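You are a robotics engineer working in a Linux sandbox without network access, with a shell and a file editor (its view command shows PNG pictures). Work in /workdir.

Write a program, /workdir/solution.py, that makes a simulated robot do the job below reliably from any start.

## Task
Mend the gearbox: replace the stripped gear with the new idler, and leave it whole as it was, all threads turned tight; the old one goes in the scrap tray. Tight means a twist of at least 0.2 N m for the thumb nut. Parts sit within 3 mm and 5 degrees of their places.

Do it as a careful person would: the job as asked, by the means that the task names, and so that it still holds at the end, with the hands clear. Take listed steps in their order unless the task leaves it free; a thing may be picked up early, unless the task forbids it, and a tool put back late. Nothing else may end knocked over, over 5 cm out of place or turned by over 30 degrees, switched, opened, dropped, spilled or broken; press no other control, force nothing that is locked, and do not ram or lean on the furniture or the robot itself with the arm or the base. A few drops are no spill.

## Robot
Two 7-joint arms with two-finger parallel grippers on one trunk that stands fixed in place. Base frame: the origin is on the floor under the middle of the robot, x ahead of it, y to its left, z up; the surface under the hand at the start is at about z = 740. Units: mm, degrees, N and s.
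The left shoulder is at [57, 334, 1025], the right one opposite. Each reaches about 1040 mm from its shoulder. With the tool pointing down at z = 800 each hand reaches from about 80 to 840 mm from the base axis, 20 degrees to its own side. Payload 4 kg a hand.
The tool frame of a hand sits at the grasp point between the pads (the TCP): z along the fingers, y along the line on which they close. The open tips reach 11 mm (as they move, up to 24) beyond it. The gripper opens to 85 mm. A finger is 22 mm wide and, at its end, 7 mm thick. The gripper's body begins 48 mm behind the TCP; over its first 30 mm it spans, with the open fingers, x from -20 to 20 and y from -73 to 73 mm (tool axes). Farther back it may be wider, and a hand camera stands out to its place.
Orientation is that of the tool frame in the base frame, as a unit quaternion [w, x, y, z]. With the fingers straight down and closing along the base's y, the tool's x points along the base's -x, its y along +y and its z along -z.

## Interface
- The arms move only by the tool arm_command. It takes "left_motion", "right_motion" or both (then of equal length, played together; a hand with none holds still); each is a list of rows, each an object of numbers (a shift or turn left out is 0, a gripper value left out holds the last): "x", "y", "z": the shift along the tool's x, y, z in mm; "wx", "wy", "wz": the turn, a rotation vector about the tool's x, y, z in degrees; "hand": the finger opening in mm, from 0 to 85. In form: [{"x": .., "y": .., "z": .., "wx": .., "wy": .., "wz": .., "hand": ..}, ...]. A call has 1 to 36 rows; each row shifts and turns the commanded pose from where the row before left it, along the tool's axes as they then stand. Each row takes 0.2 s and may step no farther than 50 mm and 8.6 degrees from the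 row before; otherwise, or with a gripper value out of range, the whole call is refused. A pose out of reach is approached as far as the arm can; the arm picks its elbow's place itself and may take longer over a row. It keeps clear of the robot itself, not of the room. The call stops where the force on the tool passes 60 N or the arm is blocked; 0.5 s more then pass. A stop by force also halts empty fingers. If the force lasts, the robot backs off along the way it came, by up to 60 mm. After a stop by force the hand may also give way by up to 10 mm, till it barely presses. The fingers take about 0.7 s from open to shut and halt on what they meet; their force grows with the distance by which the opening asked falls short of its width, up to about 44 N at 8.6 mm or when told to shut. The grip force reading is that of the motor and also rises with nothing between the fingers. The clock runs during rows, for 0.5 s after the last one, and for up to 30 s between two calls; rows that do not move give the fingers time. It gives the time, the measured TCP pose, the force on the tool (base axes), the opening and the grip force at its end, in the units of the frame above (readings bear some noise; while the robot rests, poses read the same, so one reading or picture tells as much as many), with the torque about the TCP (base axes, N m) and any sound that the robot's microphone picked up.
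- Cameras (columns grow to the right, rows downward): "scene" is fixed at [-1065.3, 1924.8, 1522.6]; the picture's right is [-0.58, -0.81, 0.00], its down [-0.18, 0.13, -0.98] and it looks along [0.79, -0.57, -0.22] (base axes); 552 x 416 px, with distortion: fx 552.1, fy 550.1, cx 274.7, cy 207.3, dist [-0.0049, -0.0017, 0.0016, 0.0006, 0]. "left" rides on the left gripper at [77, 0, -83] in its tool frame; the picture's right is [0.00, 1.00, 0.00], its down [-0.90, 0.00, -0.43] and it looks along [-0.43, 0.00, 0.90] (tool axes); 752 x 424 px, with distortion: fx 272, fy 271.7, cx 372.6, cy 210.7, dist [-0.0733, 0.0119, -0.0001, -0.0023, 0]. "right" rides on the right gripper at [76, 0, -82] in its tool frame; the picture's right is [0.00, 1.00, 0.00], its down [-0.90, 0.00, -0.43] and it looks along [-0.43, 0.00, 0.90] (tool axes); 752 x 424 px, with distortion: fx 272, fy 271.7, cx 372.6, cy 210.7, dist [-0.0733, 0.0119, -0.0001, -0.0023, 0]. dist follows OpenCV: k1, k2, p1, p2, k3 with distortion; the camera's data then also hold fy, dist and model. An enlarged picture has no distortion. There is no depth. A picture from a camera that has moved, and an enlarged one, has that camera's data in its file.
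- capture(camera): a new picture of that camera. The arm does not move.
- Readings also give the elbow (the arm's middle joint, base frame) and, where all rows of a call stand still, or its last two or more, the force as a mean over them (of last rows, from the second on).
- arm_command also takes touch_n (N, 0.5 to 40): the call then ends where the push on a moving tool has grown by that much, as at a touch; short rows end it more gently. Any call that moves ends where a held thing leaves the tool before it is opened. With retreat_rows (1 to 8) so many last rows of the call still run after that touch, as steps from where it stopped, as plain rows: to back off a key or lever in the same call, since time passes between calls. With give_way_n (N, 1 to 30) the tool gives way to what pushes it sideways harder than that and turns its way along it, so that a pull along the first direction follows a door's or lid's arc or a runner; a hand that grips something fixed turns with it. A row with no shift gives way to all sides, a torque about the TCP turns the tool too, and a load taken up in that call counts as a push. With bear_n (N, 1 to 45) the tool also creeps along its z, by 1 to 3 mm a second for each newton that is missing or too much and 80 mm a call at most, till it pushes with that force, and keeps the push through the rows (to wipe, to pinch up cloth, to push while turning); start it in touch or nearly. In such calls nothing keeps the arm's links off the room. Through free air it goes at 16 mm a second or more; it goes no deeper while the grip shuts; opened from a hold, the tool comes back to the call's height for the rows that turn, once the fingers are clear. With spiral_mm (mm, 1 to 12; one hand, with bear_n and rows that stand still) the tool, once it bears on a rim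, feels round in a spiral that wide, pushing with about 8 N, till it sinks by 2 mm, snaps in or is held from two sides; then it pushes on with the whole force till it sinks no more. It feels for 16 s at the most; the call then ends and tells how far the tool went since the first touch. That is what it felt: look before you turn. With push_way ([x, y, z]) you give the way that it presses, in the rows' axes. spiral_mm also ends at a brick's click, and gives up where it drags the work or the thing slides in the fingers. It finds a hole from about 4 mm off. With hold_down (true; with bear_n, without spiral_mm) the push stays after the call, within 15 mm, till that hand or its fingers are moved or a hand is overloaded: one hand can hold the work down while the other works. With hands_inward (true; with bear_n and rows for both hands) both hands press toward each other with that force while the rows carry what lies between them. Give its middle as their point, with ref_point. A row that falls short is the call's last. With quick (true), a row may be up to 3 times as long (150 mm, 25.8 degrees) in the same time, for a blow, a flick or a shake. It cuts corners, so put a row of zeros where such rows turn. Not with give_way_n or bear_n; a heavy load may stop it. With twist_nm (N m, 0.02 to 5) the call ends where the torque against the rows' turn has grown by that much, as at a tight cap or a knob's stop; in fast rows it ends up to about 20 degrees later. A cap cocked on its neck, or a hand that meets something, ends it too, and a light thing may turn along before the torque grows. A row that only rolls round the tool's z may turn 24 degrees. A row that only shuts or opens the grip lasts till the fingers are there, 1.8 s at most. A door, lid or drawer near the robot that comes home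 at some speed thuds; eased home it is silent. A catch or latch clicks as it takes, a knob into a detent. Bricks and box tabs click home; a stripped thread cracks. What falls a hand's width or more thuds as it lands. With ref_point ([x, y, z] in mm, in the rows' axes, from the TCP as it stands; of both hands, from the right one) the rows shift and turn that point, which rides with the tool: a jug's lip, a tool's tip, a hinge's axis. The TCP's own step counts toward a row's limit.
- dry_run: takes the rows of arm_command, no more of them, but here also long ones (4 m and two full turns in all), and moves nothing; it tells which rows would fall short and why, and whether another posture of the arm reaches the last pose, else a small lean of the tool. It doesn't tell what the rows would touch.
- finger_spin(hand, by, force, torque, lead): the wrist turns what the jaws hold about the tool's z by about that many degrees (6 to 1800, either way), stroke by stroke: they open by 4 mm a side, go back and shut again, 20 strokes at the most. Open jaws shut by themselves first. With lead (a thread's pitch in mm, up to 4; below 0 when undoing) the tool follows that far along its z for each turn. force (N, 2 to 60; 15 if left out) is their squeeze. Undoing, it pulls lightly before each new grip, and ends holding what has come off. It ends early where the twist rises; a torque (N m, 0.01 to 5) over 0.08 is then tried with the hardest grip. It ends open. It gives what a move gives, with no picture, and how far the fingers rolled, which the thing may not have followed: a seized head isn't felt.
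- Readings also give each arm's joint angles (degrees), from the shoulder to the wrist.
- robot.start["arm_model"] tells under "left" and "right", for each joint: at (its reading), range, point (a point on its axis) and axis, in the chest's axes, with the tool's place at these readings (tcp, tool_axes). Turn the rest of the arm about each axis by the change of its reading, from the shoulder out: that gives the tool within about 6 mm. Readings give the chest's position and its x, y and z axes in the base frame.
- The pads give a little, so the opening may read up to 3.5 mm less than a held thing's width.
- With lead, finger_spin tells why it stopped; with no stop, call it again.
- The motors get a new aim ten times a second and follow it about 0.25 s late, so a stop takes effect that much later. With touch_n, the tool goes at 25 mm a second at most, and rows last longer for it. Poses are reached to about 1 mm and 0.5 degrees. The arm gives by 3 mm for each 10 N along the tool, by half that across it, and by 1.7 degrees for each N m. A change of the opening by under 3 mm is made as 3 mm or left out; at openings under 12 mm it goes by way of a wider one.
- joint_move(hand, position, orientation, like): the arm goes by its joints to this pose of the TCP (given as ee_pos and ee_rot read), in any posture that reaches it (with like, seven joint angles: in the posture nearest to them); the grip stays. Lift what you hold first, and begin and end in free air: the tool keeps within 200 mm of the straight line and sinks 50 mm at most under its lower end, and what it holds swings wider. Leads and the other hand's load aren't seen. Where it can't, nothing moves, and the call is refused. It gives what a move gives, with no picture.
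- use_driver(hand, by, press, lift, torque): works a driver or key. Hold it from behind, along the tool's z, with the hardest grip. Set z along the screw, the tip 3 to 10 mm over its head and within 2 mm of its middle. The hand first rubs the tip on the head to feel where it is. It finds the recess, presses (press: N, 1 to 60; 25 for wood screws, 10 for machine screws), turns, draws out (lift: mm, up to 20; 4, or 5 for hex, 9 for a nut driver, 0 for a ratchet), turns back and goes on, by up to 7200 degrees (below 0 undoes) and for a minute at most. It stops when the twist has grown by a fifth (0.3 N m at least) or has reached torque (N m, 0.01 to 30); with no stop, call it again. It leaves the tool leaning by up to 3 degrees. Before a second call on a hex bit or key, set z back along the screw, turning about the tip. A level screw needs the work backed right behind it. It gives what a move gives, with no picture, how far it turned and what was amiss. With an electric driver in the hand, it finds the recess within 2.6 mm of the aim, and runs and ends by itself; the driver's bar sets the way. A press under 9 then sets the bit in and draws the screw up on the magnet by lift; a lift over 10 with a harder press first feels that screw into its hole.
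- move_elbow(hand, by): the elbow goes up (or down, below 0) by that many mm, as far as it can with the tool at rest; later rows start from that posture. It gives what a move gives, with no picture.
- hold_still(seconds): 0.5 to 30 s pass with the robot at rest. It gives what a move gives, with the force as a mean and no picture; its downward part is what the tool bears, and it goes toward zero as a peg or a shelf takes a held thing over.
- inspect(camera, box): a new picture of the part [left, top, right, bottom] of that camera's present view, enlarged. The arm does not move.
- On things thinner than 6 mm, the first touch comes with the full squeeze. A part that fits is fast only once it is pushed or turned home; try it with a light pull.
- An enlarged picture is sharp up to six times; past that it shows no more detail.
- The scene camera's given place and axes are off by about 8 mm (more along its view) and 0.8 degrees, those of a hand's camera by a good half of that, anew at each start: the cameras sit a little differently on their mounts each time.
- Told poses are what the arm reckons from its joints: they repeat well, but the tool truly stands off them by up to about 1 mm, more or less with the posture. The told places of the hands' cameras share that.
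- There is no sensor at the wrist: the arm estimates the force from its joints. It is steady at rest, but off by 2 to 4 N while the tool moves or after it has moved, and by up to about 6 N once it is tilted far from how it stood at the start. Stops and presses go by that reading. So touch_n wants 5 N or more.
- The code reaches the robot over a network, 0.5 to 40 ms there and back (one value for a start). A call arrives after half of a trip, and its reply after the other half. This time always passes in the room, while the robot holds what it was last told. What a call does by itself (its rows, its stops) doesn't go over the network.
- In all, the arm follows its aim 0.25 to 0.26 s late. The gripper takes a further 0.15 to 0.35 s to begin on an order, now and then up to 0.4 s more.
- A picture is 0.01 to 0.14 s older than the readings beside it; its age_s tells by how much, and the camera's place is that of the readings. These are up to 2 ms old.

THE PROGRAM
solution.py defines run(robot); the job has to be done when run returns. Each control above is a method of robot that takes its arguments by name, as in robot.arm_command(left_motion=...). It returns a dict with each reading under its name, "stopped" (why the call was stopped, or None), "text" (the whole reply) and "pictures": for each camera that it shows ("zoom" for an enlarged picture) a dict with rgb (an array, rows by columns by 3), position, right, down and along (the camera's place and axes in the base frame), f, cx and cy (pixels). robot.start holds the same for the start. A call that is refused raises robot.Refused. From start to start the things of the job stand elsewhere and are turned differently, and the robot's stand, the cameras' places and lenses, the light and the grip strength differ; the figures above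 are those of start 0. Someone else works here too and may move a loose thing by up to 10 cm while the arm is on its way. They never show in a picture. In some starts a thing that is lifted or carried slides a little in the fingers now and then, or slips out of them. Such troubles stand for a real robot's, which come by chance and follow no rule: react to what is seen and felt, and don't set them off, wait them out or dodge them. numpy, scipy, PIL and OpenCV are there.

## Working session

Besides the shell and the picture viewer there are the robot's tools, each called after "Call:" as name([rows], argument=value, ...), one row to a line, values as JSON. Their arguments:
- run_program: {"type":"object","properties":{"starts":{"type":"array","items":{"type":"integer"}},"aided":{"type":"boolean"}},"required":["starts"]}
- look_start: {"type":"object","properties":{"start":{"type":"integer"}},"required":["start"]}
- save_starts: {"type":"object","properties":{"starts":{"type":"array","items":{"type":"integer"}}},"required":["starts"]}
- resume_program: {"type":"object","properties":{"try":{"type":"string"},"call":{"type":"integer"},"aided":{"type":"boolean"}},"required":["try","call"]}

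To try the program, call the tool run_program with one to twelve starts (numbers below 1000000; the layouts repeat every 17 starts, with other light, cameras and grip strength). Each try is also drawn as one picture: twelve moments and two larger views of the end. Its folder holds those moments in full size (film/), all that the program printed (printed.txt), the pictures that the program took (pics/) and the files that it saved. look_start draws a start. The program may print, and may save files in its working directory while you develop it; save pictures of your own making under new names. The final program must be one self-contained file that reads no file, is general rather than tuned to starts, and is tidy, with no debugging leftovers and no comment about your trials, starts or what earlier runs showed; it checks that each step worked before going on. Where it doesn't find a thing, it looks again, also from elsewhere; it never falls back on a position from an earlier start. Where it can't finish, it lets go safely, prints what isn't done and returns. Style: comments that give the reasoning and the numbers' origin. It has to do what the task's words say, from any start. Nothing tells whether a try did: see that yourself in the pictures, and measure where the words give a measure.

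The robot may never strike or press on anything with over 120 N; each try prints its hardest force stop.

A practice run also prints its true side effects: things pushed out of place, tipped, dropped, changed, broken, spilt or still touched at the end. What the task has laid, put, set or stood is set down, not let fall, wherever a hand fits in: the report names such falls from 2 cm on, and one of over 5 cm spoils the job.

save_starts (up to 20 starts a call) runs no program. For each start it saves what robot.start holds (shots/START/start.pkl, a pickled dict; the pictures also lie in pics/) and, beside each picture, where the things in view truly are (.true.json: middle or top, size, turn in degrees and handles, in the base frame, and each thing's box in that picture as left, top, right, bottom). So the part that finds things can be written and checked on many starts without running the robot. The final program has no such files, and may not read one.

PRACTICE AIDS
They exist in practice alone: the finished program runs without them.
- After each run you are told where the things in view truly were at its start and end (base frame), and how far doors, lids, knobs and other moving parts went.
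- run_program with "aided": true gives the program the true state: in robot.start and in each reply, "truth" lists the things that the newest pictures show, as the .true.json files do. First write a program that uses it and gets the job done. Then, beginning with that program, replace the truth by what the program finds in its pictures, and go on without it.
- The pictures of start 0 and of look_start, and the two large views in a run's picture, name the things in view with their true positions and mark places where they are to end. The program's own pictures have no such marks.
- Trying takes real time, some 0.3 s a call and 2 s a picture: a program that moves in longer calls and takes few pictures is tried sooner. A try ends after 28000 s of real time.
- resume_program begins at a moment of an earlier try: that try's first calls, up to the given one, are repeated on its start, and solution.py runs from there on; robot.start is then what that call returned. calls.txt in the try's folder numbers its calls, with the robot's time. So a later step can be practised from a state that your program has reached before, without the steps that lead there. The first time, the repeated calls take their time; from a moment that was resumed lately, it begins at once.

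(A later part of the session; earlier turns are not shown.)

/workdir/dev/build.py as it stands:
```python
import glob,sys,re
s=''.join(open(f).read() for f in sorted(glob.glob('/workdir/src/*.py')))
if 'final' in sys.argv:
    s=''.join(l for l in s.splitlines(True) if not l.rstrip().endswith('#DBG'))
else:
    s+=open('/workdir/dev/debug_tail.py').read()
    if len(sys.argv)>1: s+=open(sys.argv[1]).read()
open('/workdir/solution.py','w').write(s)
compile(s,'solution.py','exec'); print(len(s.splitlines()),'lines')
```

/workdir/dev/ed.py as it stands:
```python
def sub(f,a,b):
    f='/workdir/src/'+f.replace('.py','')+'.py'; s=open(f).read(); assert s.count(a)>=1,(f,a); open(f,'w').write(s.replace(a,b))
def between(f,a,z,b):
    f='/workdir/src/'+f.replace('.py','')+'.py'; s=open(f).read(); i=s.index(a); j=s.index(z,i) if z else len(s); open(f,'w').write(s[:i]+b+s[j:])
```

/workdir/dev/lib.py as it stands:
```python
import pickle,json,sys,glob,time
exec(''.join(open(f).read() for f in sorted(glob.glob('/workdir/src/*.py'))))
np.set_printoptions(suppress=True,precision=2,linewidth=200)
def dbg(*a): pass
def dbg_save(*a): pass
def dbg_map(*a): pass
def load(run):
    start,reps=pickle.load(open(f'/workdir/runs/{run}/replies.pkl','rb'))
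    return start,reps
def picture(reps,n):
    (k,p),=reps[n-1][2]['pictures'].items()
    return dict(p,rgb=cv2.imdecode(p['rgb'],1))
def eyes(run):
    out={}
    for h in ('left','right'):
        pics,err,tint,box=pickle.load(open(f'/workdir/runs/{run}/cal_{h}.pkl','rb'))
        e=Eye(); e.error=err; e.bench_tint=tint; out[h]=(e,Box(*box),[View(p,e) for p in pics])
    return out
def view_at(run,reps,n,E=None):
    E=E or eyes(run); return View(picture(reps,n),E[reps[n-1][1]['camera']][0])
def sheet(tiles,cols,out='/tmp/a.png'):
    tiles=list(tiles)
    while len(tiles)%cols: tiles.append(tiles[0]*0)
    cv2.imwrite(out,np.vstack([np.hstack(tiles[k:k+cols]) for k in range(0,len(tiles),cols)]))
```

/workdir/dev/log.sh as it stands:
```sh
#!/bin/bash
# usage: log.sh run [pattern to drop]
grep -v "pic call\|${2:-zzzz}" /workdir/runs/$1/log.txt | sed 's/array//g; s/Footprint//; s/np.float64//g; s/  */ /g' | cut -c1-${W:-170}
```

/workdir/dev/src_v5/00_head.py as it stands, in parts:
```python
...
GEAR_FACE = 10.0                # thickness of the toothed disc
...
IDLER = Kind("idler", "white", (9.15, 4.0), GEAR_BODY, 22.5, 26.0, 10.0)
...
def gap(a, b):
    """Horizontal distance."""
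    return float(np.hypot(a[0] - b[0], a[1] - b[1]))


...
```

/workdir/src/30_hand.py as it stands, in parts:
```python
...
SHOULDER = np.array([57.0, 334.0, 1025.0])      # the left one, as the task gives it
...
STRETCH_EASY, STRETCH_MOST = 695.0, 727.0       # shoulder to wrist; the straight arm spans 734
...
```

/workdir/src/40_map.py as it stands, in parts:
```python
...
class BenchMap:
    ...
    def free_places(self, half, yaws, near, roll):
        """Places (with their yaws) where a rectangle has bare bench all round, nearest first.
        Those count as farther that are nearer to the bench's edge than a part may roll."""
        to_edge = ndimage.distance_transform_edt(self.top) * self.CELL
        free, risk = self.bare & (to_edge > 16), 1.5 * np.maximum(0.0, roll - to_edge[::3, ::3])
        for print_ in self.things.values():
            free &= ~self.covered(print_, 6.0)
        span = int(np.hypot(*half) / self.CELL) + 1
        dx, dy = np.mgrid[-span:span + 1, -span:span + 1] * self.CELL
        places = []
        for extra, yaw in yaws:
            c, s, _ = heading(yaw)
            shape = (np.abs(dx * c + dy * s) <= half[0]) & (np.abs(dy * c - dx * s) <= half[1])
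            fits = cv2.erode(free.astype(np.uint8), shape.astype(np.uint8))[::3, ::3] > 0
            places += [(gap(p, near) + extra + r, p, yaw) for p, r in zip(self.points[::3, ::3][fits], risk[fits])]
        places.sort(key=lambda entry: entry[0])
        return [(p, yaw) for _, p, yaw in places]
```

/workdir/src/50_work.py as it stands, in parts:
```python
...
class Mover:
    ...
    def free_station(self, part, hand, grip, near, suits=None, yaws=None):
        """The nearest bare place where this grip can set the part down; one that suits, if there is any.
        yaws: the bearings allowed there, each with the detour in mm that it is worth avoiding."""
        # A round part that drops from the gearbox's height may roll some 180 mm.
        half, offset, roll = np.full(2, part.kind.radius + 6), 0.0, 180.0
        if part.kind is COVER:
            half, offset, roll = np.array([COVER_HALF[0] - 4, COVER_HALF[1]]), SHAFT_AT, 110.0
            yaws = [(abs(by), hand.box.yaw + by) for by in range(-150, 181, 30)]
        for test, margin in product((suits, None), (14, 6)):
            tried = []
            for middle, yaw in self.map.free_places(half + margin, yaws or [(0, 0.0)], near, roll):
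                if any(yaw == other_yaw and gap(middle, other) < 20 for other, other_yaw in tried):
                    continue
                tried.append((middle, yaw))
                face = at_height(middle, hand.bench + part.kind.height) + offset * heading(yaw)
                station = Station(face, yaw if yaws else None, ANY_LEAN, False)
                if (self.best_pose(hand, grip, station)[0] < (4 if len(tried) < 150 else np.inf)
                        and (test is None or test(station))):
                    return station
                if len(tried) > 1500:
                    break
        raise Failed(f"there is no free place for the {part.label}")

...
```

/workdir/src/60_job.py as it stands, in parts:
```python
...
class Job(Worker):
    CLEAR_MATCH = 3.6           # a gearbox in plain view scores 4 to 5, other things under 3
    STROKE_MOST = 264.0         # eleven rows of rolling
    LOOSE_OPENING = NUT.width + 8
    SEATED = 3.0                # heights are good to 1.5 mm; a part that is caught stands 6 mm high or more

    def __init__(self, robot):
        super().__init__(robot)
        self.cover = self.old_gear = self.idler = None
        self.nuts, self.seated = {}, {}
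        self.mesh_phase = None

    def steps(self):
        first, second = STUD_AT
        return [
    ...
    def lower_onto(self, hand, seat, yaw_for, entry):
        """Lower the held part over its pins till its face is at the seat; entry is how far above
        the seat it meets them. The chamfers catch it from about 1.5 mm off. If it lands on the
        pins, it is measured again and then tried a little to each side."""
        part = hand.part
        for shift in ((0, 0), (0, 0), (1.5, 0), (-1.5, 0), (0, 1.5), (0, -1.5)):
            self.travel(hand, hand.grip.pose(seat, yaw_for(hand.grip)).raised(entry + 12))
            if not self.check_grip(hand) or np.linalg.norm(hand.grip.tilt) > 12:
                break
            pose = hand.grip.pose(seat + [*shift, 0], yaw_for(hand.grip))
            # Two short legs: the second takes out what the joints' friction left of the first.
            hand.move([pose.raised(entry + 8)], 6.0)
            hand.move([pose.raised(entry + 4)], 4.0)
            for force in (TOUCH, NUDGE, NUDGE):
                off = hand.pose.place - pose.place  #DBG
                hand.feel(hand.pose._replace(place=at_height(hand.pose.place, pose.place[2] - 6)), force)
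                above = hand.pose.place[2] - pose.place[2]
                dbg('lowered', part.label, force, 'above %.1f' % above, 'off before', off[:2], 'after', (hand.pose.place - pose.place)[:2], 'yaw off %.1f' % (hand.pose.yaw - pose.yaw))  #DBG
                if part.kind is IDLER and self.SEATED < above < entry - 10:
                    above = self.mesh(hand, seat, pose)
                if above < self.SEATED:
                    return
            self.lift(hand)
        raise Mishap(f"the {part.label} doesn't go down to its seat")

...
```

```bash
cd /workdir && W=170 dev/log.sh 027_start3 "stroke\|pull\|travel\|sides\|  face\|candidates" | sed -n '/DROPPED/,$p' | head -50; echo; W=150 dev/log.sh 027_start0 "stroke\|pull\|travel\|sides\|  face\|candidates" | sed -n '/put the stripped/,$p' | grep -v "examine\|close" | head -40
```

```text
 366 DROPPED at [660.1 -72.8 859.7]
 393 LIE 0 stripped gear [652.7 -88.9 755. ] slant 142 az -87 q 0.66 | err [1. 0. 0.] tilt 142
 393 hold cost 15.5 left handle 1 to 90 lean -30 from yaw 62 [-27.27 -28.5 0. ] open 63.8 covered 6.2
 415 rescue stripped gear touched False [0.14 0.04 0.78] w 52.0
 427 set down stripped gear [624. 280. 763.38] above -0.9 True
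 440 LIE 1 stripped gear [630.9 278.2 764.9] slant 90 az -117 q 0.40 | err [-0. 0. 2.] tilt 90
 440 hold cost 4.3 left handle 1 to 0 lean -56 from yaw 63 [ 0. -34. 0.] open 64.0 covered 7.6
 458 rescue stripped gear touched False [ 0.56 -0.14 0.52] w 52.0
 471 set down stripped gear [708. 328. 763.38] above 0.3 True
 479 examine stripped gear (([708.24, 330.19, 762.95]), ([ 1.02, 2.21, -0.44]), 'yaw -0.2', 'q 0.69')
 485 close stripped gear [-0.24 0.56 0.92] w 19.6 force 37.3 False
 486 RECOVERED stripped gear 1
 495 DROPPED at [676.8 30.4 860.3]
 514 LIE 2 stripped gear [680.3 -0.9 798.2] slant 77 az 97 q 0.39 | err [0. 0. 0.] tilt 76
 514 hold cost 5.2 left handle 1 to 0 lean 28 from yaw 97 [-0. 49.47 0. ] open 63.7 covered 4.8
 530 rescue stripped gear touched False [-0.29 0.5 0.27] w 52.0
 543 set down stripped gear [708. 304. 763.38] above 0.3 True
 548 examine stripped gear (([708.78, 305.59, 762.89]), ([ 0.54, 1.87, -0.49]), 'yaw 12.6', 'q 0.69')
 554 close stripped gear [-0.81 0.18 0.22] w 19.6 force 37.3 False
 555 RECOVERED stripped gear 2
 566 DROPPED at [631.4 -60.1 859.8]
 566 ===== put the stripped gear in the scrap tray
 594 LIE 3 stripped gear [661.9 -78.9 752.8] slant 167 az -15 q 0.72 | err [2. 0. 2.] tilt 180
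 612 tray (middle=([ 692., -164., 740.]), yaw=96, half=(55.0, 45.0), height=25.0) 0.9950047135353088
 638 LIE 4 stripped gear [661.9 -78.9 752.8] slant 167 az -15 q 0.72 | err [2. 0. 2.] tilt 180
 638 hold cost 12.7 right handle 1 to 90 lean -56 from yaw -237 [ -9.75 -24.18 0. ] open 64.0 covered 10.0
 655 rescue stripped gear touched False [-0.31 0.56 0.36] w 52.8
 671 set down stripped gear [ 804. -188. 762.9] above 0.1 True
 687 LIE 5 stripped gear [ 816.7 -147.7 757.2] slant 139 az -110 q 0.19 | err [-1. 0. 2.] tilt 142
 713 LIE 6 stripped gear [ 817.7 -147.4 755.9] slant 144 az -111 q 0.48 | err [-0. 1. 1.] tilt 142
 713 hold cost 13.8 right handle 1 to 90 lean 0 from yaw -111 [ 0. 53.8 0. ] open 64.0 covered 10.0
 729 rescue stripped gear touched False [0.09 0.36 0.3 ] w 51.2
 730 FAILED Traceback (most recent call last):
 File "solution.py", line 2286, in _run
 job.persist(step)
 ~~~~~~~~~~~^^^^^^
 File "solution.py", line 2133, in persist
 return step()
 File "solution.py", line 2085, in scrap_old_gear
 hand = self.take(gear, self.tray_station())
 File "solution.py", line 1703, in take
 hand, grip, direct = self.approach(part, goal, hands)
 ~~~~~~~~~~~~~^^^^^^^^^^^^^^^^^^^
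 File "solution.py", line 1666, in approach
 self.recover(part, insist=attempt > 1)
 ~~~~~~~~~~~~^^^^^^^^^^^^^^^^^^^^^^^^^^
 File "solution.py", line 1644, in recover
 self.rescue(part, lie)
 ~~~~~~~~~~~^^^^^^^^^^^
 File "solution.py", line 1624, in rescue

 584 ===== put the stripped gear in the scrap tray
 614 LIE 4 stripped gear [ 648.7 -134.4 757.4] slant 137 az -115 q 0.61 | err [-0. 1. -2.] tilt 142
 632 tray (middle=([ 640., -160., 740.]), yaw=90, half=(55.0, 45.0), height=25.0) 0.826411247253418
 643 RECOVERED idler 0
 648 DROPPED at [666.5 275.8 816.2]
 669 LIE 5 idler [662.5 247.1 750.4] slant 1 az 113 q 0.75 | err [-1. 0. -1.] tilt 0
 681 RECOVERED idler 1
 686 DROPPED at [671.3 243.7 812.1]
 707 LIE 6 idler [653.5 284.5 750.4] slant 0 az 0 q 0.76 | err [ 0. -0. -1.] tilt 0
 719 RECOVERED idler 2
 724 DROPPED at [670.7 282.4 814.5]
 727 ===== fit the new idler
 745 LIE 7 idler [661.5 266.5 750.4] slant 0 az 0 q 0.76 | err [-0. -0. -1.] tilt 0
 762 grip idler (([ 0.84, -0. , -1.04]), 'tilt 0.3', 'yaw -0.7', 'exp 14.4', 'q 0.46') w 19.9
 768 lowered idler 7.0 above 10.7 off before [0.67 0.02] after [ 0.67 -0.38] yaw off -0.1
 770 mesh 4 above 9.6
 774 mesh 8 above 0.8
 776 ===== put the cover back
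 790 grip cover (([-0.78, 0.02, 0.35]), 'tilt 0.7', 'yaw 89.7', 'exp 89.7', 'q 0.62') w 22.0
 796 lowered cover 7.0 above -0.2 off before [-0.14 -0.4 ] after [ 0.46 -0.1 ] yaw off 0.1
```

```bash
cd /workdir && W=150 dev/log.sh 027_start5 "stroke\|pull\|travel\|sides\|  face\|candidates" | sed -n '/put the stripped/,$p' | grep -v "examine\|close" | head -70
```

```text
 593 ===== put the stripped gear in the scrap tray
 611 LIE 5 stripped gear [ 631.9 -238.3 752.3] slant 160 az -173 q 0.61 | err [-2. -1. -3.] tilt 0
 626 tray (middle=([ 640., -260., 740.]), yaw=90, half=(55.0, 45.0), height=25.0) 0.7875654101371765
 636 RECOVERED idler 0
 642 DROPPED at [615.6 -20.2 861.4]
 660 LIE 6 idler [653.2 -41.3 778. ] slant 173 az 165 q 0.75 | err [0. 1. 1.] tilt 180
 660 hold cost 23.3 right handle 1 to 180 lean 0 from yaw -270 [ 7.22 -1.93 0. ] open 64.0 covered 10.0
 678 rescue idler touched False [ 0.07 -0.69 -0.15] w 52.4
 688 set down idler [ 744. -212. 762.66] above 1.4 True
 701 LIE 7 idler [ 745.9 -209.9 749.4] slant 180 az -64 q 0.80 
 701 hold cost 15.0 right handle 1 to 90 lean -56 from yaw -274 [ -0. -34. 0.] open 64.0 covered 10.0
 720 rescue idler touched False [-0.5 0.35 0.44] w 51.3
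 735 set down idler [720. 196. 762.66] above -1.1 True
 761 LIE 8 idler [720. 194.4 765.7] slant 90 az 87 q 0.49 | err [-1. 0. -0.] tilt 90
 761 hold cost 6.3 left handle 1 to 0 lean -56 from yaw 267 [ 0. -34. 0.] open 64.0 covered 7.6
 773 rescue idler touched False [0.56 0.28 0.4 ] w 51.7
 784 set down idler [732. 196. 762.7] above 1.7 True
 798 RECOVERED idler 1
 804 call 323 ['left hand out of reach, approached as far as the arm can: row 2 (row 2: joint 4 at its end (1 is at the shoulder); short by 5.0 mm and
 804 DROPPED at [685.6 -31.7 860.8]
 822 LIE 9 idler [757. -30.5 750.4] slant 180 az -120 q 0.71 | err [ 1. 0. -1.] tilt 180
 822 hold cost 17.1 left handle 1 to 90 lean -48 from yaw 270 [ 0. -42. 0.] open 64.0 covered 10.0
 841 rescue idler touched False [ 0.8 -0.35 0.24] w 51.7
 851 call 340 ['stopped in row 36 (left hand): the held thing left the tool; the commanded pose is now the measured one']
 851 MISHAP the left arm didn't get where it was going (stopped in row 36 (left hand): the held thing left the tool; the commanded pose is now the mea
 851 call 341 ['stopped in row 1 (left hand): the held thing left the tool; the commanded pose is now the measured one']
 872 LIE 10 idler [722.3 78.1 753.8] slant 142 az 54 q 0.70 | err [ 0. 0. -1.] tilt 142
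 872 hold cost 11.8 left handle 1 to 90 lean 28 from yaw 64 [-9.47 24.68 0. ] open 64.0 covered 10.0
 885 rescue idler touched False [-0.09 0.09 0.18] w 52.0
 895 set down idler [588. 160. 762.7] above -0.4 True
 910 LIE 11 idler [588.4 157.6 766.2] slant 90 az 157 q 0.53 | err [0. 1. 0.] tilt 90
 910 hold cost 4.0 right handle 0 to 0 lean -56 from yaw -23 [ -0. -34. 0.] open 32.0 covered 10.1
 932 rescue idler touched False [ 0.68 -0.63 -0.22] w 20.1
 945 set down idler [636. 208. 762.66] above -0.1 True
 969 RECOVERED idler 2
 976 call 389 ['left hand out of reach, approached as far as the arm can: row 4 (row 4: joint 4 at its end (1 is at the shoulder); short by 8.0 mm and
 976 DROPPED at [682.8 -34.7 860.1]
 976 ===== fit the new idler
1004 LIE 12 idler [750.5 -59. 750.4] slant 180 az 0 q 0.77 | err [ 0. 1. -1.] tilt 180
1004 hold cost 17.2 right handle 1 to 90 lean -48 from yaw -270 [ -0. -42. 0.] open 64.0 covered 10.0
1023 rescue idler touched False [0.1 0.35 0.98] w 52.0
1037 set down idler [732. 64. 762.66] above 7.9 True
1060 LIE 13 idler [731.7 59.8 766.7] slant 90 az 90 q 0.49 | err [-0. -0. 1.] tilt 90
1060 hold cost 3.1 left handle 0 to 0 lean -48 from yaw 264 [ 16.4 -40.96 0. ] open 32.0 covered 8.3
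1072 rescue idler touched False [ 0.53 -0.44 0.84] w 20.1
1083 set down idler [732. 64. 762.7] above -0.0 True
1100 grip idler (([ 1.97, 0.16, -1.37]), 'tilt 0.3', 'yaw -0.3', 'exp -0.4', 'q 0.46') w 19.7
1105 lowered idler 7.0 above 14.9 off before [-0.3 0.19] after [-0.3 0.39] yaw off -0.5
1107 mesh 4 above 14.6
1110 mesh 8 above 5.3
1113 mesh -4 above 5.1
1115 mesh -8 above 5.0
1118 mesh 12 above 4.9
1120 mesh -12 above 4.7
1123 mesh 20 above 4.6
1126 mesh -20 above 4.5
1128 lowered idler 16.0 above 4.5 off before [-0.4 -0.41] after [-0.4 -0.41] yaw off -19.7
1131 mesh 4 above 3.0
1133 mesh 8 above 3.1
1136 mesh -4 above 3.1
1138 mesh -8 above 3.1
1141 mesh 12 above 2.9
1143 ===== put the cover back
1155 grip cover (([-0.27, 0.21, 0.46]), 'tilt 0.4', 'yaw 90.2', 'exp 90.1', 'q 0.58') w 22.1
1162 lowered cover 7.0 above 0.3 off before [0.02 0.3 ] after [-0.18 -0. ] yaw off -0.1
```

```bash
cd /workdir && W=220 dev/log.sh 027_start3 "stroke\|pull\|sides\|  face" | sed -n '/LIE 4/,$p' | head -60
```

```text
 638 LIE 4 stripped gear [661.9 -78.9 752.8] slant 167 az -15 q 0.72 | err [2. 0. 2.] tilt 180
 638 hold cost 12.7 right handle 1 to 90 lean -56 from yaw -237 [ -9.75 -24.18 0. ] open 64.0 covered 10.0
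 648 travel right [662.99 -91.53 810.45] yaw -237 [ -9.75 -24.18 0. ] top 810 stretch 644 bend 61 [ 6. 62. -73.] off 1.9 
 655 rescue stripped gear touched False [-0.31 0.56 0.36] w 52.8
 667 travel right [ 800.31 -204.4 812.88] yaw -102 [ 0. 56. 0.] top 945 stretch 701 bend 65 [10. 66. 89.] off 1.1 
 671 set down stripped gear [ 804. -188. 762.9] above 0.1 True
 679 travel right [ 730.91 -197.48 855. ] yaw -9 [ 0. -0. 0.] top 826 stretch 702 bend 80 [ 44. 86. 146.] off 1.0 
 683 travel right [ 711.78 -229.36 855. ] yaw -141 [ 0. -0. 0.] top 799 stretch 677 bend 74 [26. 78. 19.] off 0.8 
 687 travel right [ 746. -214.82 855. ] yaw -270 [ 0. -0. 0.] top 799 stretch 713 bend 84 [ 6. 84. -101.] off 0.7 
 687 LIE 5 stripped gear [ 816.7 -147.7 757.2] slant 139 az -110 q 0.19 | err [-1. 0. 2.] tilt 142
 697 travel right [ 706.22 -193.58 930. ] yaw -8 [ 0. -0. 0.] top 799 stretch 698 bend 86 [ 39. 90. 146.] off 1.2 
 702 travel right [ 701.28 -192.8 930. ] yaw -188 [ 0. -0. 0.] top 799 stretch 693 bend 85 [ 15. 86. -26.] off 0.5 
 702 candidates stripped gear [(0.72, ([ 820., -145.])), (0.49, ([ 810., -140.])), (0.31, ([595., -65.])), (0.24, ([678., 88.]))]
 705 travel right [ 723.96 -184.01 855. ] yaw -267 [ 0. -0. 0.] top 799 stretch 698 bend 79 [ 4. 80. -101.] off 0.4 
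 709 travel right [ 685.21 -170.66 855. ] yaw -135 [ 0. -0. 0.] top 799 stretch 664 bend 72 [26. 74. 18.] off 0.8 
 713 travel right [ 721.99 -155.18 855. ] yaw -5 [ 0. -0. 0.] top 799 stretch 702 bend 81 [ 44. 86. 146.] off 2.0 
 713 LIE 6 stripped gear [ 817.7 -147.4 755.9] slant 144 az -111 q 0.48 | err [-0. 1. 1.] tilt 142
 713 hold cost 13.8 right handle 1 to 90 lean 0 from yaw -111 [ 0. 53.8 0. ] open 64.0 covered 10.0
 722 travel right [ 810.12 -166.69 814.84] yaw -111 [ 0. 53.8 0. ] top 915 stretch 666 bend 46 [15. 47. 76.] off 1.0 
 729 rescue stripped gear touched False [0.09 0.36 0.3 ] w 51.2
 730 FAILED Traceback (most recent call last):
 File "solution.py", line 2286, in _run
 job.persist(step)
 ~~~~~~~~~~~^^^^^^
 File "solution.py", line 2133, in persist
 return step()
 File "solution.py", line 2085, in scrap_old_gear
 hand = self.take(gear, self.tray_station())
 File "solution.py", line 1703, in take
 hand, grip, direct = self.approach(part, goal, hands)
 ~~~~~~~~~~~~~^^^^^^^^^^^^^^^^^^^
 File "solution.py", line 1666, in approach
 self.recover(part, insist=attempt > 1)
 ~~~~~~~~~~~~^^^^^^^^^^^^^^^^^^^^^^^^^^
 File "solution.py", line 1644, in recover
 self.rescue(part, lie)
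 ~~~~~~~~~~~^^^^^^^^^^^
 File "solution.py", line 1624, in rescue
 self.lay_aside(hand, middle,
 ~~~~~~~~~~~~~~^^^^^^^^^^^^^^
 lambda station: left < 20 or (gap(station.face, middle) >= away and self.can_be_righted(station)),
 ^^^^^^^^^^^^^^^^^^^^^^^^^^^^^^^^^^^^^^^^^^^^^^^^^^^^^^^^^^^^^^^^^^^^^^^^^^^^^^^^^^^^^^^^^^^^^^^^^^
 yaws if 20 < left < 160 else None)
 ^^^^^^^^^^^^^^^^^^^^^^^^^^^^^^^^^^
 File "solution.py", line 1398, in lay_aside
 station = self.free_station(part, hand, hand.grip, hand.pose.place if near is None else near, suits, yaws)
 File "solution.py", line 1297, in free_station
 raise Failed(f"there is no free place for the {part.label}")
<run_path>.Failed: there is no free place for the stripped gear

 744 travel right [ 420. -500. 1070.] yaw -55 [0. 0. 0.] top 877 stretch 534 bend 79 [ 22. 84. 129.] off 1.8 
```

View /workdir/runs/027_start3/map.png

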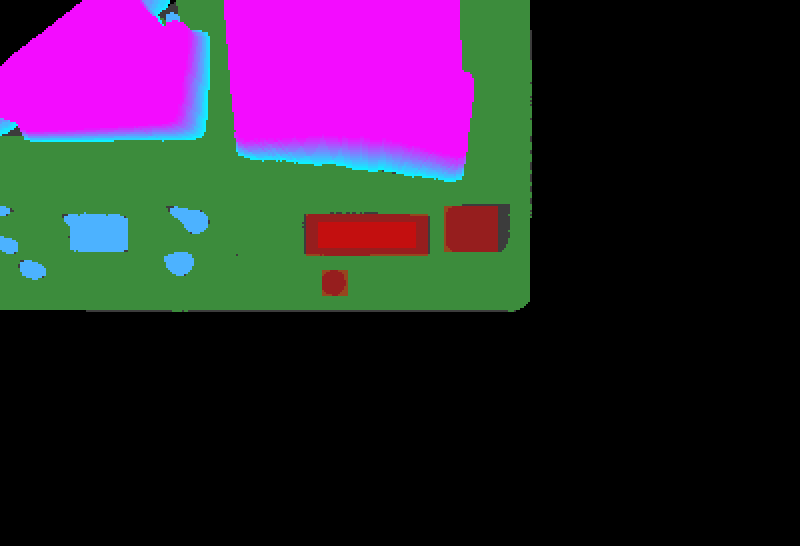

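```bash
cd /workdir && cat > /tmp/e.py <<'EOF'
exec(open('dev/ed.py').read())
sub('40_map','''        Those count as farther that are nearer to the bench's edge than a part may roll."""
        to_edge = ndimage.distance_transform_edt(self.top) * self.CELL
        free, risk = self.bare & (to_edge > 16), 1.5 * np.maximum(0.0, roll - to_edge[::3, ::3])
''','''        Those count as farther that are nearer to the bench's edge than a part may roll, or beyond
        the easy reach of an upright tool."""
        to_edge = ndimage.distance_transform_edt(self.top) * self.CELL
        to_shoulder = np.hypot(self.x - SHOULDER[0], np.abs(self.y) - SHOULDER[1])
        risk = (1.5 * np.maximum(0.0, roll - to_edge) + 3 * np.maximum(0.0, to_shoulder - STRETCH_EASY))[::3, ::3]
        free = self.bare & (to_edge > 16)
''')
sub('50_work','''            tried = []
            for middle, yaw in self.map.free_places(half + margin, yaws or [(0, 0.0)], near, roll):
                if any(yaw == other_yaw and gap(middle, other) < 20 for other, other_yaw in tried):
                    continue
                tried.append((middle, yaw))
''','''            tried = set()
            for middle, yaw in self.map.free_places(half + margin, yaws or [(0, 0.0)], near, roll):
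                square = (yaw, *(middle // 24))     # one place in each is enough
                if square in tried:
                    continue
                tried.add(square)
''')
sub('50_work','''                if len(tried) > 1500:
''','''                if test and len(tried) > 1500:
''')
sub('60_job','''                if part.kind is IDLER and self.SEATED < above < entry - 10:''','''                if part.kind is IDLER and self.MESHED < above < entry - 10:''')
sub('60_job','''            if above < self.SEATED:
                break
        return above''','''            if above < self.MESHED:
                break
        return above''')
sub('60_job','''stands 6 mm high or more
''','''stands 6 mm high or more
    MESHED = GEAR_FACE - 3      # any lower, and the idler's teeth are between its neighbours'
''')
EOF
python3 /tmp/e.py && python3 dev/build.py dev/drop_any.py; OMP_NUM_THREADS=1 python3 /tmp/r2.py
```

```text
2303 lines
012_start0 | stud edge 156 -> [720. 112.] by [ 90. -37.] edge 244 | stud edge 152 -> [ 552. -104.] by [-78. -85.] edge 76
021_start1 | stud edge 152 -> [648. 136.] by [19. 86.] edge 176 | stud edge 152 -> [ 720. -128.] by [ 90. -10.] edge 240
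021_start19 | stud edge 152 -> [612. 268.] by [-18. 119.] edge 136 | stud edge 156 -> [ 552. -104.] by [-78. -85.] edge 76
021_start20 | stud edge 156 -> [708. 232.] by [28. 83.] edge 184 | stud edge 152 -> [ 600. -176.] by [ -80. -157.] edge 72
021_start21 | stud edge 156 -> [708. 244.] by [28. 95.] edge 184 | stud edge 152 -> [ 588. -176.] by [ -92. -157.] edge 60
021_start5 | stud edge 152 -> [648. 136.] by [18. 87.] edge 176 | stud edge 156 -> [ 720. -128.] by [90. -9.] edge 236
024_start108 | stud edge 156 -> [648. 244.] by [18. 95.] edge 172 | stud edge 156 -> [540. -20.] by [-90.  -1.] edge 64
021_start7 | stud edge 156 -> [612. 100.] by [-18. 101.] edge 140 | stud edge 152 -> [ 648. -248.] by [ 19. -79.] edge 168
024_start110 | stud edge 152 -> [504. -32.] by [-195. -102.] edge 220 | stud edge 148 -> [444.  52.] by [-87. -18.] edge 160
024_start111 | stud edge 152 -> [636.  88.] by [ 7. 89.] edge 160 | stud edge 152 -> [ 708. -164.] by [79.  5.] edge 232
013_start10 | stud edge 156 -> [684. 280.] by [ 4. 81.] edge 160 | stud edge 152 -> [600. -32.] by [-80. -63.] edge 72
014_start11 | stud edge 156 -> [660. 208.] by [ 30. 159.] edge 184 | stud edge 152 -> [ 720. -128.] by [90. -9.] edge 240
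014_start12 | stud edge 152 -> [648. 232.] by [18. 83.] edge 172 | stud edge 156 -> [540. -56.] by [-91. -37.] edge 64
014_start13 | stud edge 156 -> [660. 184.] by [29. 85.] edge 184 | stud edge 156 -> [ 552. -176.] by [ -78. -107.] edge 76
014_start14 | stud edge 156 -> [720. 124.] by [90. 25.] edge 244 | stud edge 156 -> [ 720. -104.] by [ 88. -35.] edge 212
024_start100 | stud edge 151 -> [ 732. -140.] by [  32. -111.] edge 264 | stud edge 148 -> [ 492. -188.] by [ -40. -159.] edge 191
012_start16 | stud edge 156 -> [708. 184.] by [28. 85.] edge 184 | stud edge 156 -> [ 600. -152.] by [-79. -83.] edge 76
```

View /tmp/a.png

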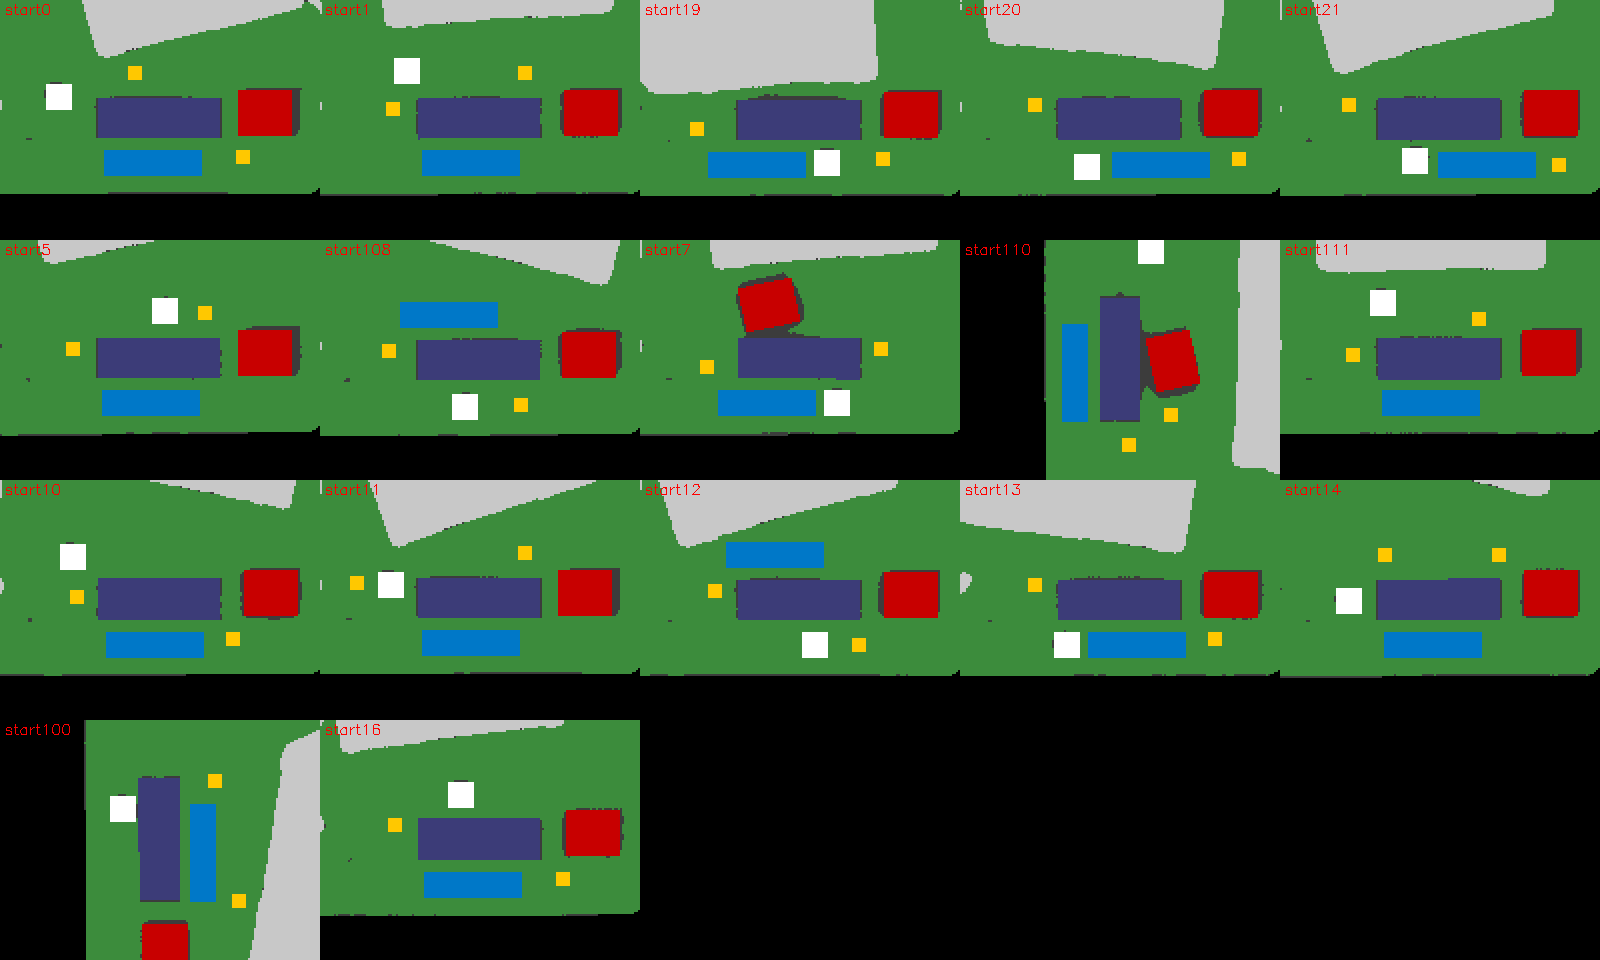

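Call:
run_program(starts=[3,8,15,11], aided=true)

```text
start 3: the program ran to its end; ended at 968 s after 393 calls; force stops 0; side effects: none; picture: runs/028_start3/film.png
truly, at the start (base frame, mm): output gear middle [680.0, 28.0, 778.0], turned -90.0 degrees; idler middle [584.0, 131.0, 751.0], turned -134.0 degrees; gearbox cover middle [680.0, 65.0, 799.0], turned -90.0 degrees; thumb nut middle [680.0, 149.0, 805.0], turned -90.0 degrees; thumb nut middle [680.0, -19.0, 805.0], turned -90.0 degrees; stripped gear middle [680.0, 79.0, 778.0], turned -83.0 degrees; steer scrap top [690.0, -155.0, 744.0], turned -90.0 degrees; drive shoe middle [620.0, 435.0, 759.0], turned -90.0 degrees; sampler barrel middle [705.0, 405.0, 780.0], turned -90.0 degrees; scrap tray middle [690.0, -155.0, 752.0], turned -90.0 degrees
truly, at the end (base frame, mm): output gear middle [680.0, 28.0, 778.0], turned -90.0 degrees; idler middle [680.0, 79.0, 778.0], turned -81.0 degrees; gearbox cover middle [680.0, 65.0, 799.0], turned -90.0 degrees; thumb nut middle [708.0, 232.0, 749.0], turned 129.0 degrees; thumb nut middle [598.0, -176.0, 749.0], turned 135.0 degrees; stripped gear middle [686.0, -156.0, 755.0], turned -30.0 degrees; steer scrap top [690.0, -157.0, 744.0], turned -89.0 degrees; leaflet middle [906.0, 87.0, 873.0], turned -97.0 degrees; scrap tray middle [690.0, -157.0, 752.0], turned -89.0 degrees; sampler barrel middle [705.0, 405.0, 780.0], turned -90.0 degrees; drive shoe middle [620.0, 435.0, 759.0], turned -90.0 degrees
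all recovered
time 968.0 calls 393 cpu 64

start 8: the program ran to its end; ended at 563 s after 213 calls; force stops 0; side effects: steer scrap was pushed out of place; steer worn was dropped, not set down; steer scrap was dropped, not set down; picture: runs/028_start8/film.png
truly, at the start (base frame, mm): output gear middle [578.0, 70.0, 778.0], turned -180.0 degrees; idler middle [837.0, 10.0, 751.0], turned 63.0 degrees; gearbox cover middle [615.0, 70.0, 799.0], turned -180.0 degrees; thumb nut middle [699.0, 70.0, 805.0], turned -180.0 degrees; thumb nut middle [531.0, 70.0, 805.0], turned -180.0 degrees; stripped gear middle [628.0, 70.0, 778.0], turned -172.0 degrees; steer scrap top [611.0, -28.0, 744.0], turned -167.0 degrees; leaflet middle [624.0, -259.0, 873.0], turned 178.0 degrees; scrap tray middle [611.0, -28.0, 752.0], turned -167.0 degrees
truly, at the end (base frame, mm): output gear middle [578.0, 70.0, 778.0], turned -180.0 degrees; idler middle [837.0, 10.0, 751.0], turned 63.0 degrees; gearbox cover middle [612.0, 160.0, 749.0], turned 180.0 degrees; thumb nut middle [504.0, -31.0, 749.0], turned -16.0 degrees; thumb nut middle [444.0, 51.0, 749.0], turned -40.0 degrees; stripped gear middle [728.0, 2.0, 751.0], turned -74.0 degrees; steer scrap top [674.0, -134.0, 744.0], turned 177.0 degrees; leaflet middle [626.0, -285.0, 873.0], turned 177.0 degrees
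FAILED take the cover off the stripped gear couldn't be set down
While setting it down: the stripped gear slipped out of the fingers.
time 563.0 calls 213 cpu 41

start 15: the program ran to its end; ended at 1224 s after 479 calls; force stops 0; side effects: steer idler on the floor; picture: runs/028_start15/film.png
truly, at the start (base frame, mm): output gear middle [578.0, -30.0, 778.0], turned -180.0 degrees; idler middle [676.0, 44.0, 751.0], turned -18.0 degrees; gearbox cover middle [615.0, -30.0, 799.0], turned -180.0 degrees; thumb nut middle [699.0, -30.0, 805.0], turned -180.0 degrees; thumb nut middle [531.0, -30.0, 805.0], turned -180.0 degrees; stripped gear middle [629.0, -30.0, 778.0], turned -172.0 degrees; steer scrap top [395.0, -40.0, 744.0], turned -180.0 degrees; leaflet middle [560.0, -338.0, 873.0], turned 171.0 degrees; scrap tray middle [395.0, -40.0, 752.0], turned -180.0 degrees
truly, at the end (base frame, mm): output gear middle [578.0, -30.0, 778.0], turned 173.0 degrees; idler middle [374.0, -176.0, 11.0], turned -80.0 degrees; gearbox cover middle [589.0, -115.0, 749.0], turned -180.0 degrees; thumb nut middle [732.0, -140.0, 749.0], turned -5.0 degrees; thumb nut middle [492.0, -188.0, 749.0], turned -84.0 degrees; stripped gear middle [388.0, -36.0, 755.0], turned 113.0 degrees; steer scrap top [389.0, -40.0, 744.0], turned 177.0 degrees; leaflet middle [546.0, -371.0, 873.0], turned 162.0 degrees
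Trying again: the right arm didn't get where it was going (None).
Trying again: the right arm didn't get where it was going (None).
Trying again: the right arm didn't get where it was going (None).
Trying again: the right arm didn't get where it was going (None).
FAILED put the stripped gear in the scrap tray the idler lies where no hand can take it
time 1224.2 calls 479 cpu 105

start 11: the program ran to its end; ended at 892 s after 344 calls; force stops 0; side effects: steer scrap was pushed out of place; picture: runs/028_start11/film.png
truly, at the start (base frame, mm): output gear middle [630.0, -72.0, 778.0], turned -90.0 degrees; idler middle [659.0, 144.0, 751.0], turned -45.0 degrees; gearbox cover middle [630.0, -35.0, 799.0], turned -90.0 degrees; thumb nut middle [630.0, 49.0, 805.0], turned -90.0 degrees; thumb nut middle [630.0, -119.0, 805.0], turned -90.0 degrees; stripped gear middle [630.0, -22.0, 778.0], turned -83.0 degrees; steer scrap top [640.0, -255.0, 744.0], turned -90.0 degrees; scrap tray middle [640.0, -255.0, 752.0], turned -90.0 degrees; drive shoe middle [570.0, 335.0, 759.0], turned -90.0 degrees; sampler barrel middle [655.0, 305.0, 780.0], turned -90.0 degrees
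truly, at the end (base frame, mm): output gear middle [630.0, -72.0, 778.0], turned -90.0 degrees; idler middle [659.0, 144.0, 751.0], turned -45.0 degrees; gearbox cover middle [540.0, -20.0, 749.0], turned -90.0 degrees; thumb nut middle [660.0, 207.0, 749.0], turned 143.0 degrees; thumb nut middle [723.0, -130.0, 751.0], turned 119.0 degrees; stripped gear middle [771.0, -251.0, 755.0], turned -22.0 degrees; steer scrap top [785.0, -250.0, 744.0], turned -29.0 degrees; drive shoe middle [570.0, 335.0, 759.0], turned -90.0 degrees; sampler barrel middle [655.0, 305.0, 780.0], turned -90.0 degrees
Trying again: the stripped gear slipped out of the fingers.
FAILED take the cover off the stripped gear couldn't be stood upright
time 892.4 calls 344 cpu 76
```

```bash
cd /workdir && W=170 dev/log.sh 028_start8 "stroke\|pull\|sides\|  face\|File\|\^\^\|~~" | sed -n '/DROPPED/,$p' | head -60
```

```text
 342 DROPPED at [626.2 17.9 861.1]
 344 travel left [644.41 25.39 930. ] yaw -8 [ 0. -0. 0.] top 848 stretch 697 bend 86 [ -2. 85. 161.] off 0.5 
 349 travel left [581.76 24.97 930. ] yaw 170 [ 0. -0. 0.] top 848 stretch 645 bend 75 [-29. 80. -3.] off 0.7 
 349 candidates stripped gear [(0.82, ([625., -10.])), (0.41, ([638., -12.])), (0.41, ([580., 152.])), (0.3, ([630., 70.]))]
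 352 travel left [630.42 3.98 855. ] yaw 250 [ 0. -0. 0.] top 848 stretch 676 bend 74 [-46. 83. -79.] off 1.1 
 356 travel left [632.23 -23.14 855. ] yaw 118 [ 0. -0. 0.] top 809 stretch 691 bend 78 [-26. 80. 41.] off 1.4 
 360 travel left [610.29 -7.09 855. ] yaw -12 [ 0. -0. 0.] top 809 stretch 665 bend 72 [ -4. 72. 163.] off 0.5 
 360 LIE 0 stripped gear [626. -10.5 750.1] slant 180 az 79 q 0.56 | err [ 1. 1. -5.] tilt 0
 360 hold cost 55.2 left handle 1 to 90 lean -48 from yaw 34 [ 0. -42. 0.] open 64.0 covered 10.0
 367 travel left [609.16 -21.65 800.97] yaw 34 [ 0. -42. 0.] top 809 stretch 604 bend 45 [ 6. 46. 91.] off 0.6 
 371 rescue stripped gear touched True [-0.2 -0.2 12.51] w 64.0
 376 travel left [611.29 -7.59 855. ] yaw -12 [ 0. -0. 0.] top 809 stretch 666 bend 72 [ -2. 72. 161.] off 0.2 
 380 travel left [633.23 -23.64 855. ] yaw 118 [ 0. -0. 0.] top 809 stretch 692 bend 78 [-24. 80. 40.] off 0.7 
 384 travel left [631.42 3.49 855. ] yaw 250 [ 0. -0. 0.] top 809 stretch 677 bend 74 [-44. 82. -80.] off 0.6 
 384 LIE 1 stripped gear [628. -3. 750.1] slant 180 az -120 q 0.57 | err [-0. 0. -5.] tilt 0
 384 hold cost 35.6 left handle 1 to 90 lean 34 from yaw 210 [ 0. 56. 0.] open 57.0 covered 10.0
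 392 travel left [606.33 -15.51 799.23] yaw 210 [ 0. 56. 0.] top 809 stretch 582 bend 38 [-26. 41. -73.] off 0.9 
 395 rescue stripped gear touched True [-12.55 -7.75 14.45] w 57.1
 400 travel left [633.27 11.05 855. ] yaw 251 [ 0. -0. 0.] top 809 stretch 675 bend 74 [-43. 81. -80.] off 0.3 
 404 travel left [635.38 -16.06 855. ] yaw 119 [ 0. -0. 0.] top 809 stretch 690 bend 77 [-24. 80. 40.] off 0.8 
 408 travel left [613.25 -0.25 855. ] yaw -11 [ 0. -0. 0.] top 809 stretch 664 bend 72 [ -1. 71. 161.] off 0.8 
 408 LIE 2 stripped gear [629. -2.5 750.1] slant 180 az -16 q 0.56 | err [ 1. 1. -5.] tilt 0
 408 hold cost 60.7 left handle 1 to 90 lean -56 from yaw 59 [ -0. -34. 0.] open 64.0 covered 10.0
 416 travel left [620.31 -16.97 801.37] yaw 59 [ -0. -34. 0.] top 809 stretch 689 bend 76 [ 2. 76. 78.] off 0.9 
 421 rescue stripped gear touched True [-1.59 -3.56 7.36] w 64.0
 427 travel left [614.25 0.23 855. ] yaw -11 [ 0. -0. 0.] top 809 stretch 664 bend 72 [ 0. 72. 160.] off 0.8 
 431 travel left [636.39 -15.55 855. ] yaw 119 [ 0. -0. 0.] top 809 stretch 691 bend 78 [-23. 80. 40.] off 0.4 
 435 travel left [634.25 11.55 855. ] yaw 251 [ 0. -0. 0.] top 809 stretch 676 bend 74 [-42. 80. -80.] off 1.0 
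 435 LIE 3 stripped gear [630.5 -2. 750.1] slant 180 az -90 q 0.56 | err [ 0. 1. -5.] tilt 0
 435 hold cost 56.2 left handle 1 to 90 lean 34 from yaw 210 [ 0. 56. 0.] open 57.0 covered 10.0
 443 travel left [608.85 -14.54 799.23] yaw 210 [ 0. 56. 0.] top 809 stretch 582 bend 38 [-23. 40. -74.] off 0.6 
 448 rescue stripped gear touched True [-3.26 -3.54 2.75] w 57.1
 454 travel left [635.72 12.06 855. ] yaw 251 [ 0. -0. 0.] top 809 stretch 677 bend 74 [-41. 81. -81.] off 0.6 
 458 travel left [637.92 -15.04 855. ] yaw 119 [ 0. -0. 0.] top 809 stretch 692 bend 78 [-22. 80. 39.] off 0.6 
 462 travel left [615.74 0.7 855. ] yaw -11 [ 0. -0. 0.] top 809 stretch 665 bend 72 [ 1. 71. 160.] off 0.4 
 462 LIE 4 stripped gear [637. -1.5 750.1] slant 180 az 144 q 0.56 | err [ 1. 0. -5.] tilt 0
 462 hold cost 35.2 right handle 1 to 90 lean -56 from yaw -246 [ -0. -34. 0.] open 64.0 covered 10.0
 471 travel left [ 420. 500. 1070.] yaw 55 [0. 0. 0.] top 848 stretch 534 bend 79 [ -4. 80. 155.] off 1.8 
 478 travel right [643.99 -16.86 801.27] yaw -246 [ -0. -34. 0.] top 1044 stretch 678 bend 71 [-11. 71. -77.] off 0.6 
 488 rescue stripped gear touched False [ 0.08 -1.7 0.26] w 59.1
 493 travel right [508.47 -89.21 815.14] yaw -246 [ 0. 56. 0.] top 830 stretch 591 bend 68 [ 35. 75. -136.] off 1.8 
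 495 set down stripped gear [ 516. -104. 763.36] above 21.1 True
 499 travel right [424.47 -29.21 809.44] yaw -246 [ 0. 56. 0.] top 814 stretch 600 bend 77 [ 29. 82. -141.] off 1.0 
 501 set down stripped gear [432. -44. 763.36] above 20.5 True
 505 travel right [ 364.47 -113.21 809.44] yaw -246 [ 0. 56. 0.] top 814 stretch 499 bend 62 [ 30. 69. -150.] off 0.2 
 507 set down stripped gear [ 372. -128. 763.36] above 18.5 True
 522 travel right [ 800.22 -110.86 815.03] yaw -201 [ 0. 56. 0.] top 945 stretch 594 bend 14 [ 35. 16. -97.] off 1.4 
 524 set down stripped gear [ 816. -116. 763.36] above 18.4 True
 540 travel right [ 352.47 -197.21 933.88] yaw -246 [ 0. 56. 0.] top 1044 stretch 424 bend 60 [ 38. 76. -150.] off 1.2 
 548 set down stripped gear [ 360. -212. 763.36] above 19.7 True
 549 FAILED Traceback (most recent call last):
 drops(job.old_gear, job.box.point(SHAFT_AT), job.tray.middle, DROPS[1])
 job.persist(step)
 return step()
 hand = job.take(part)
 hand, grip, direct = self.approach(part, goal, hands)
 self.recover(part, insist=attempt > 1)
 self.rescue(part, lie)
 self.lay_aside(hand, middle,
 lambda station: left < 20 or (gap(station.face, middle) >= away and self.can_be_righted(station)),
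```

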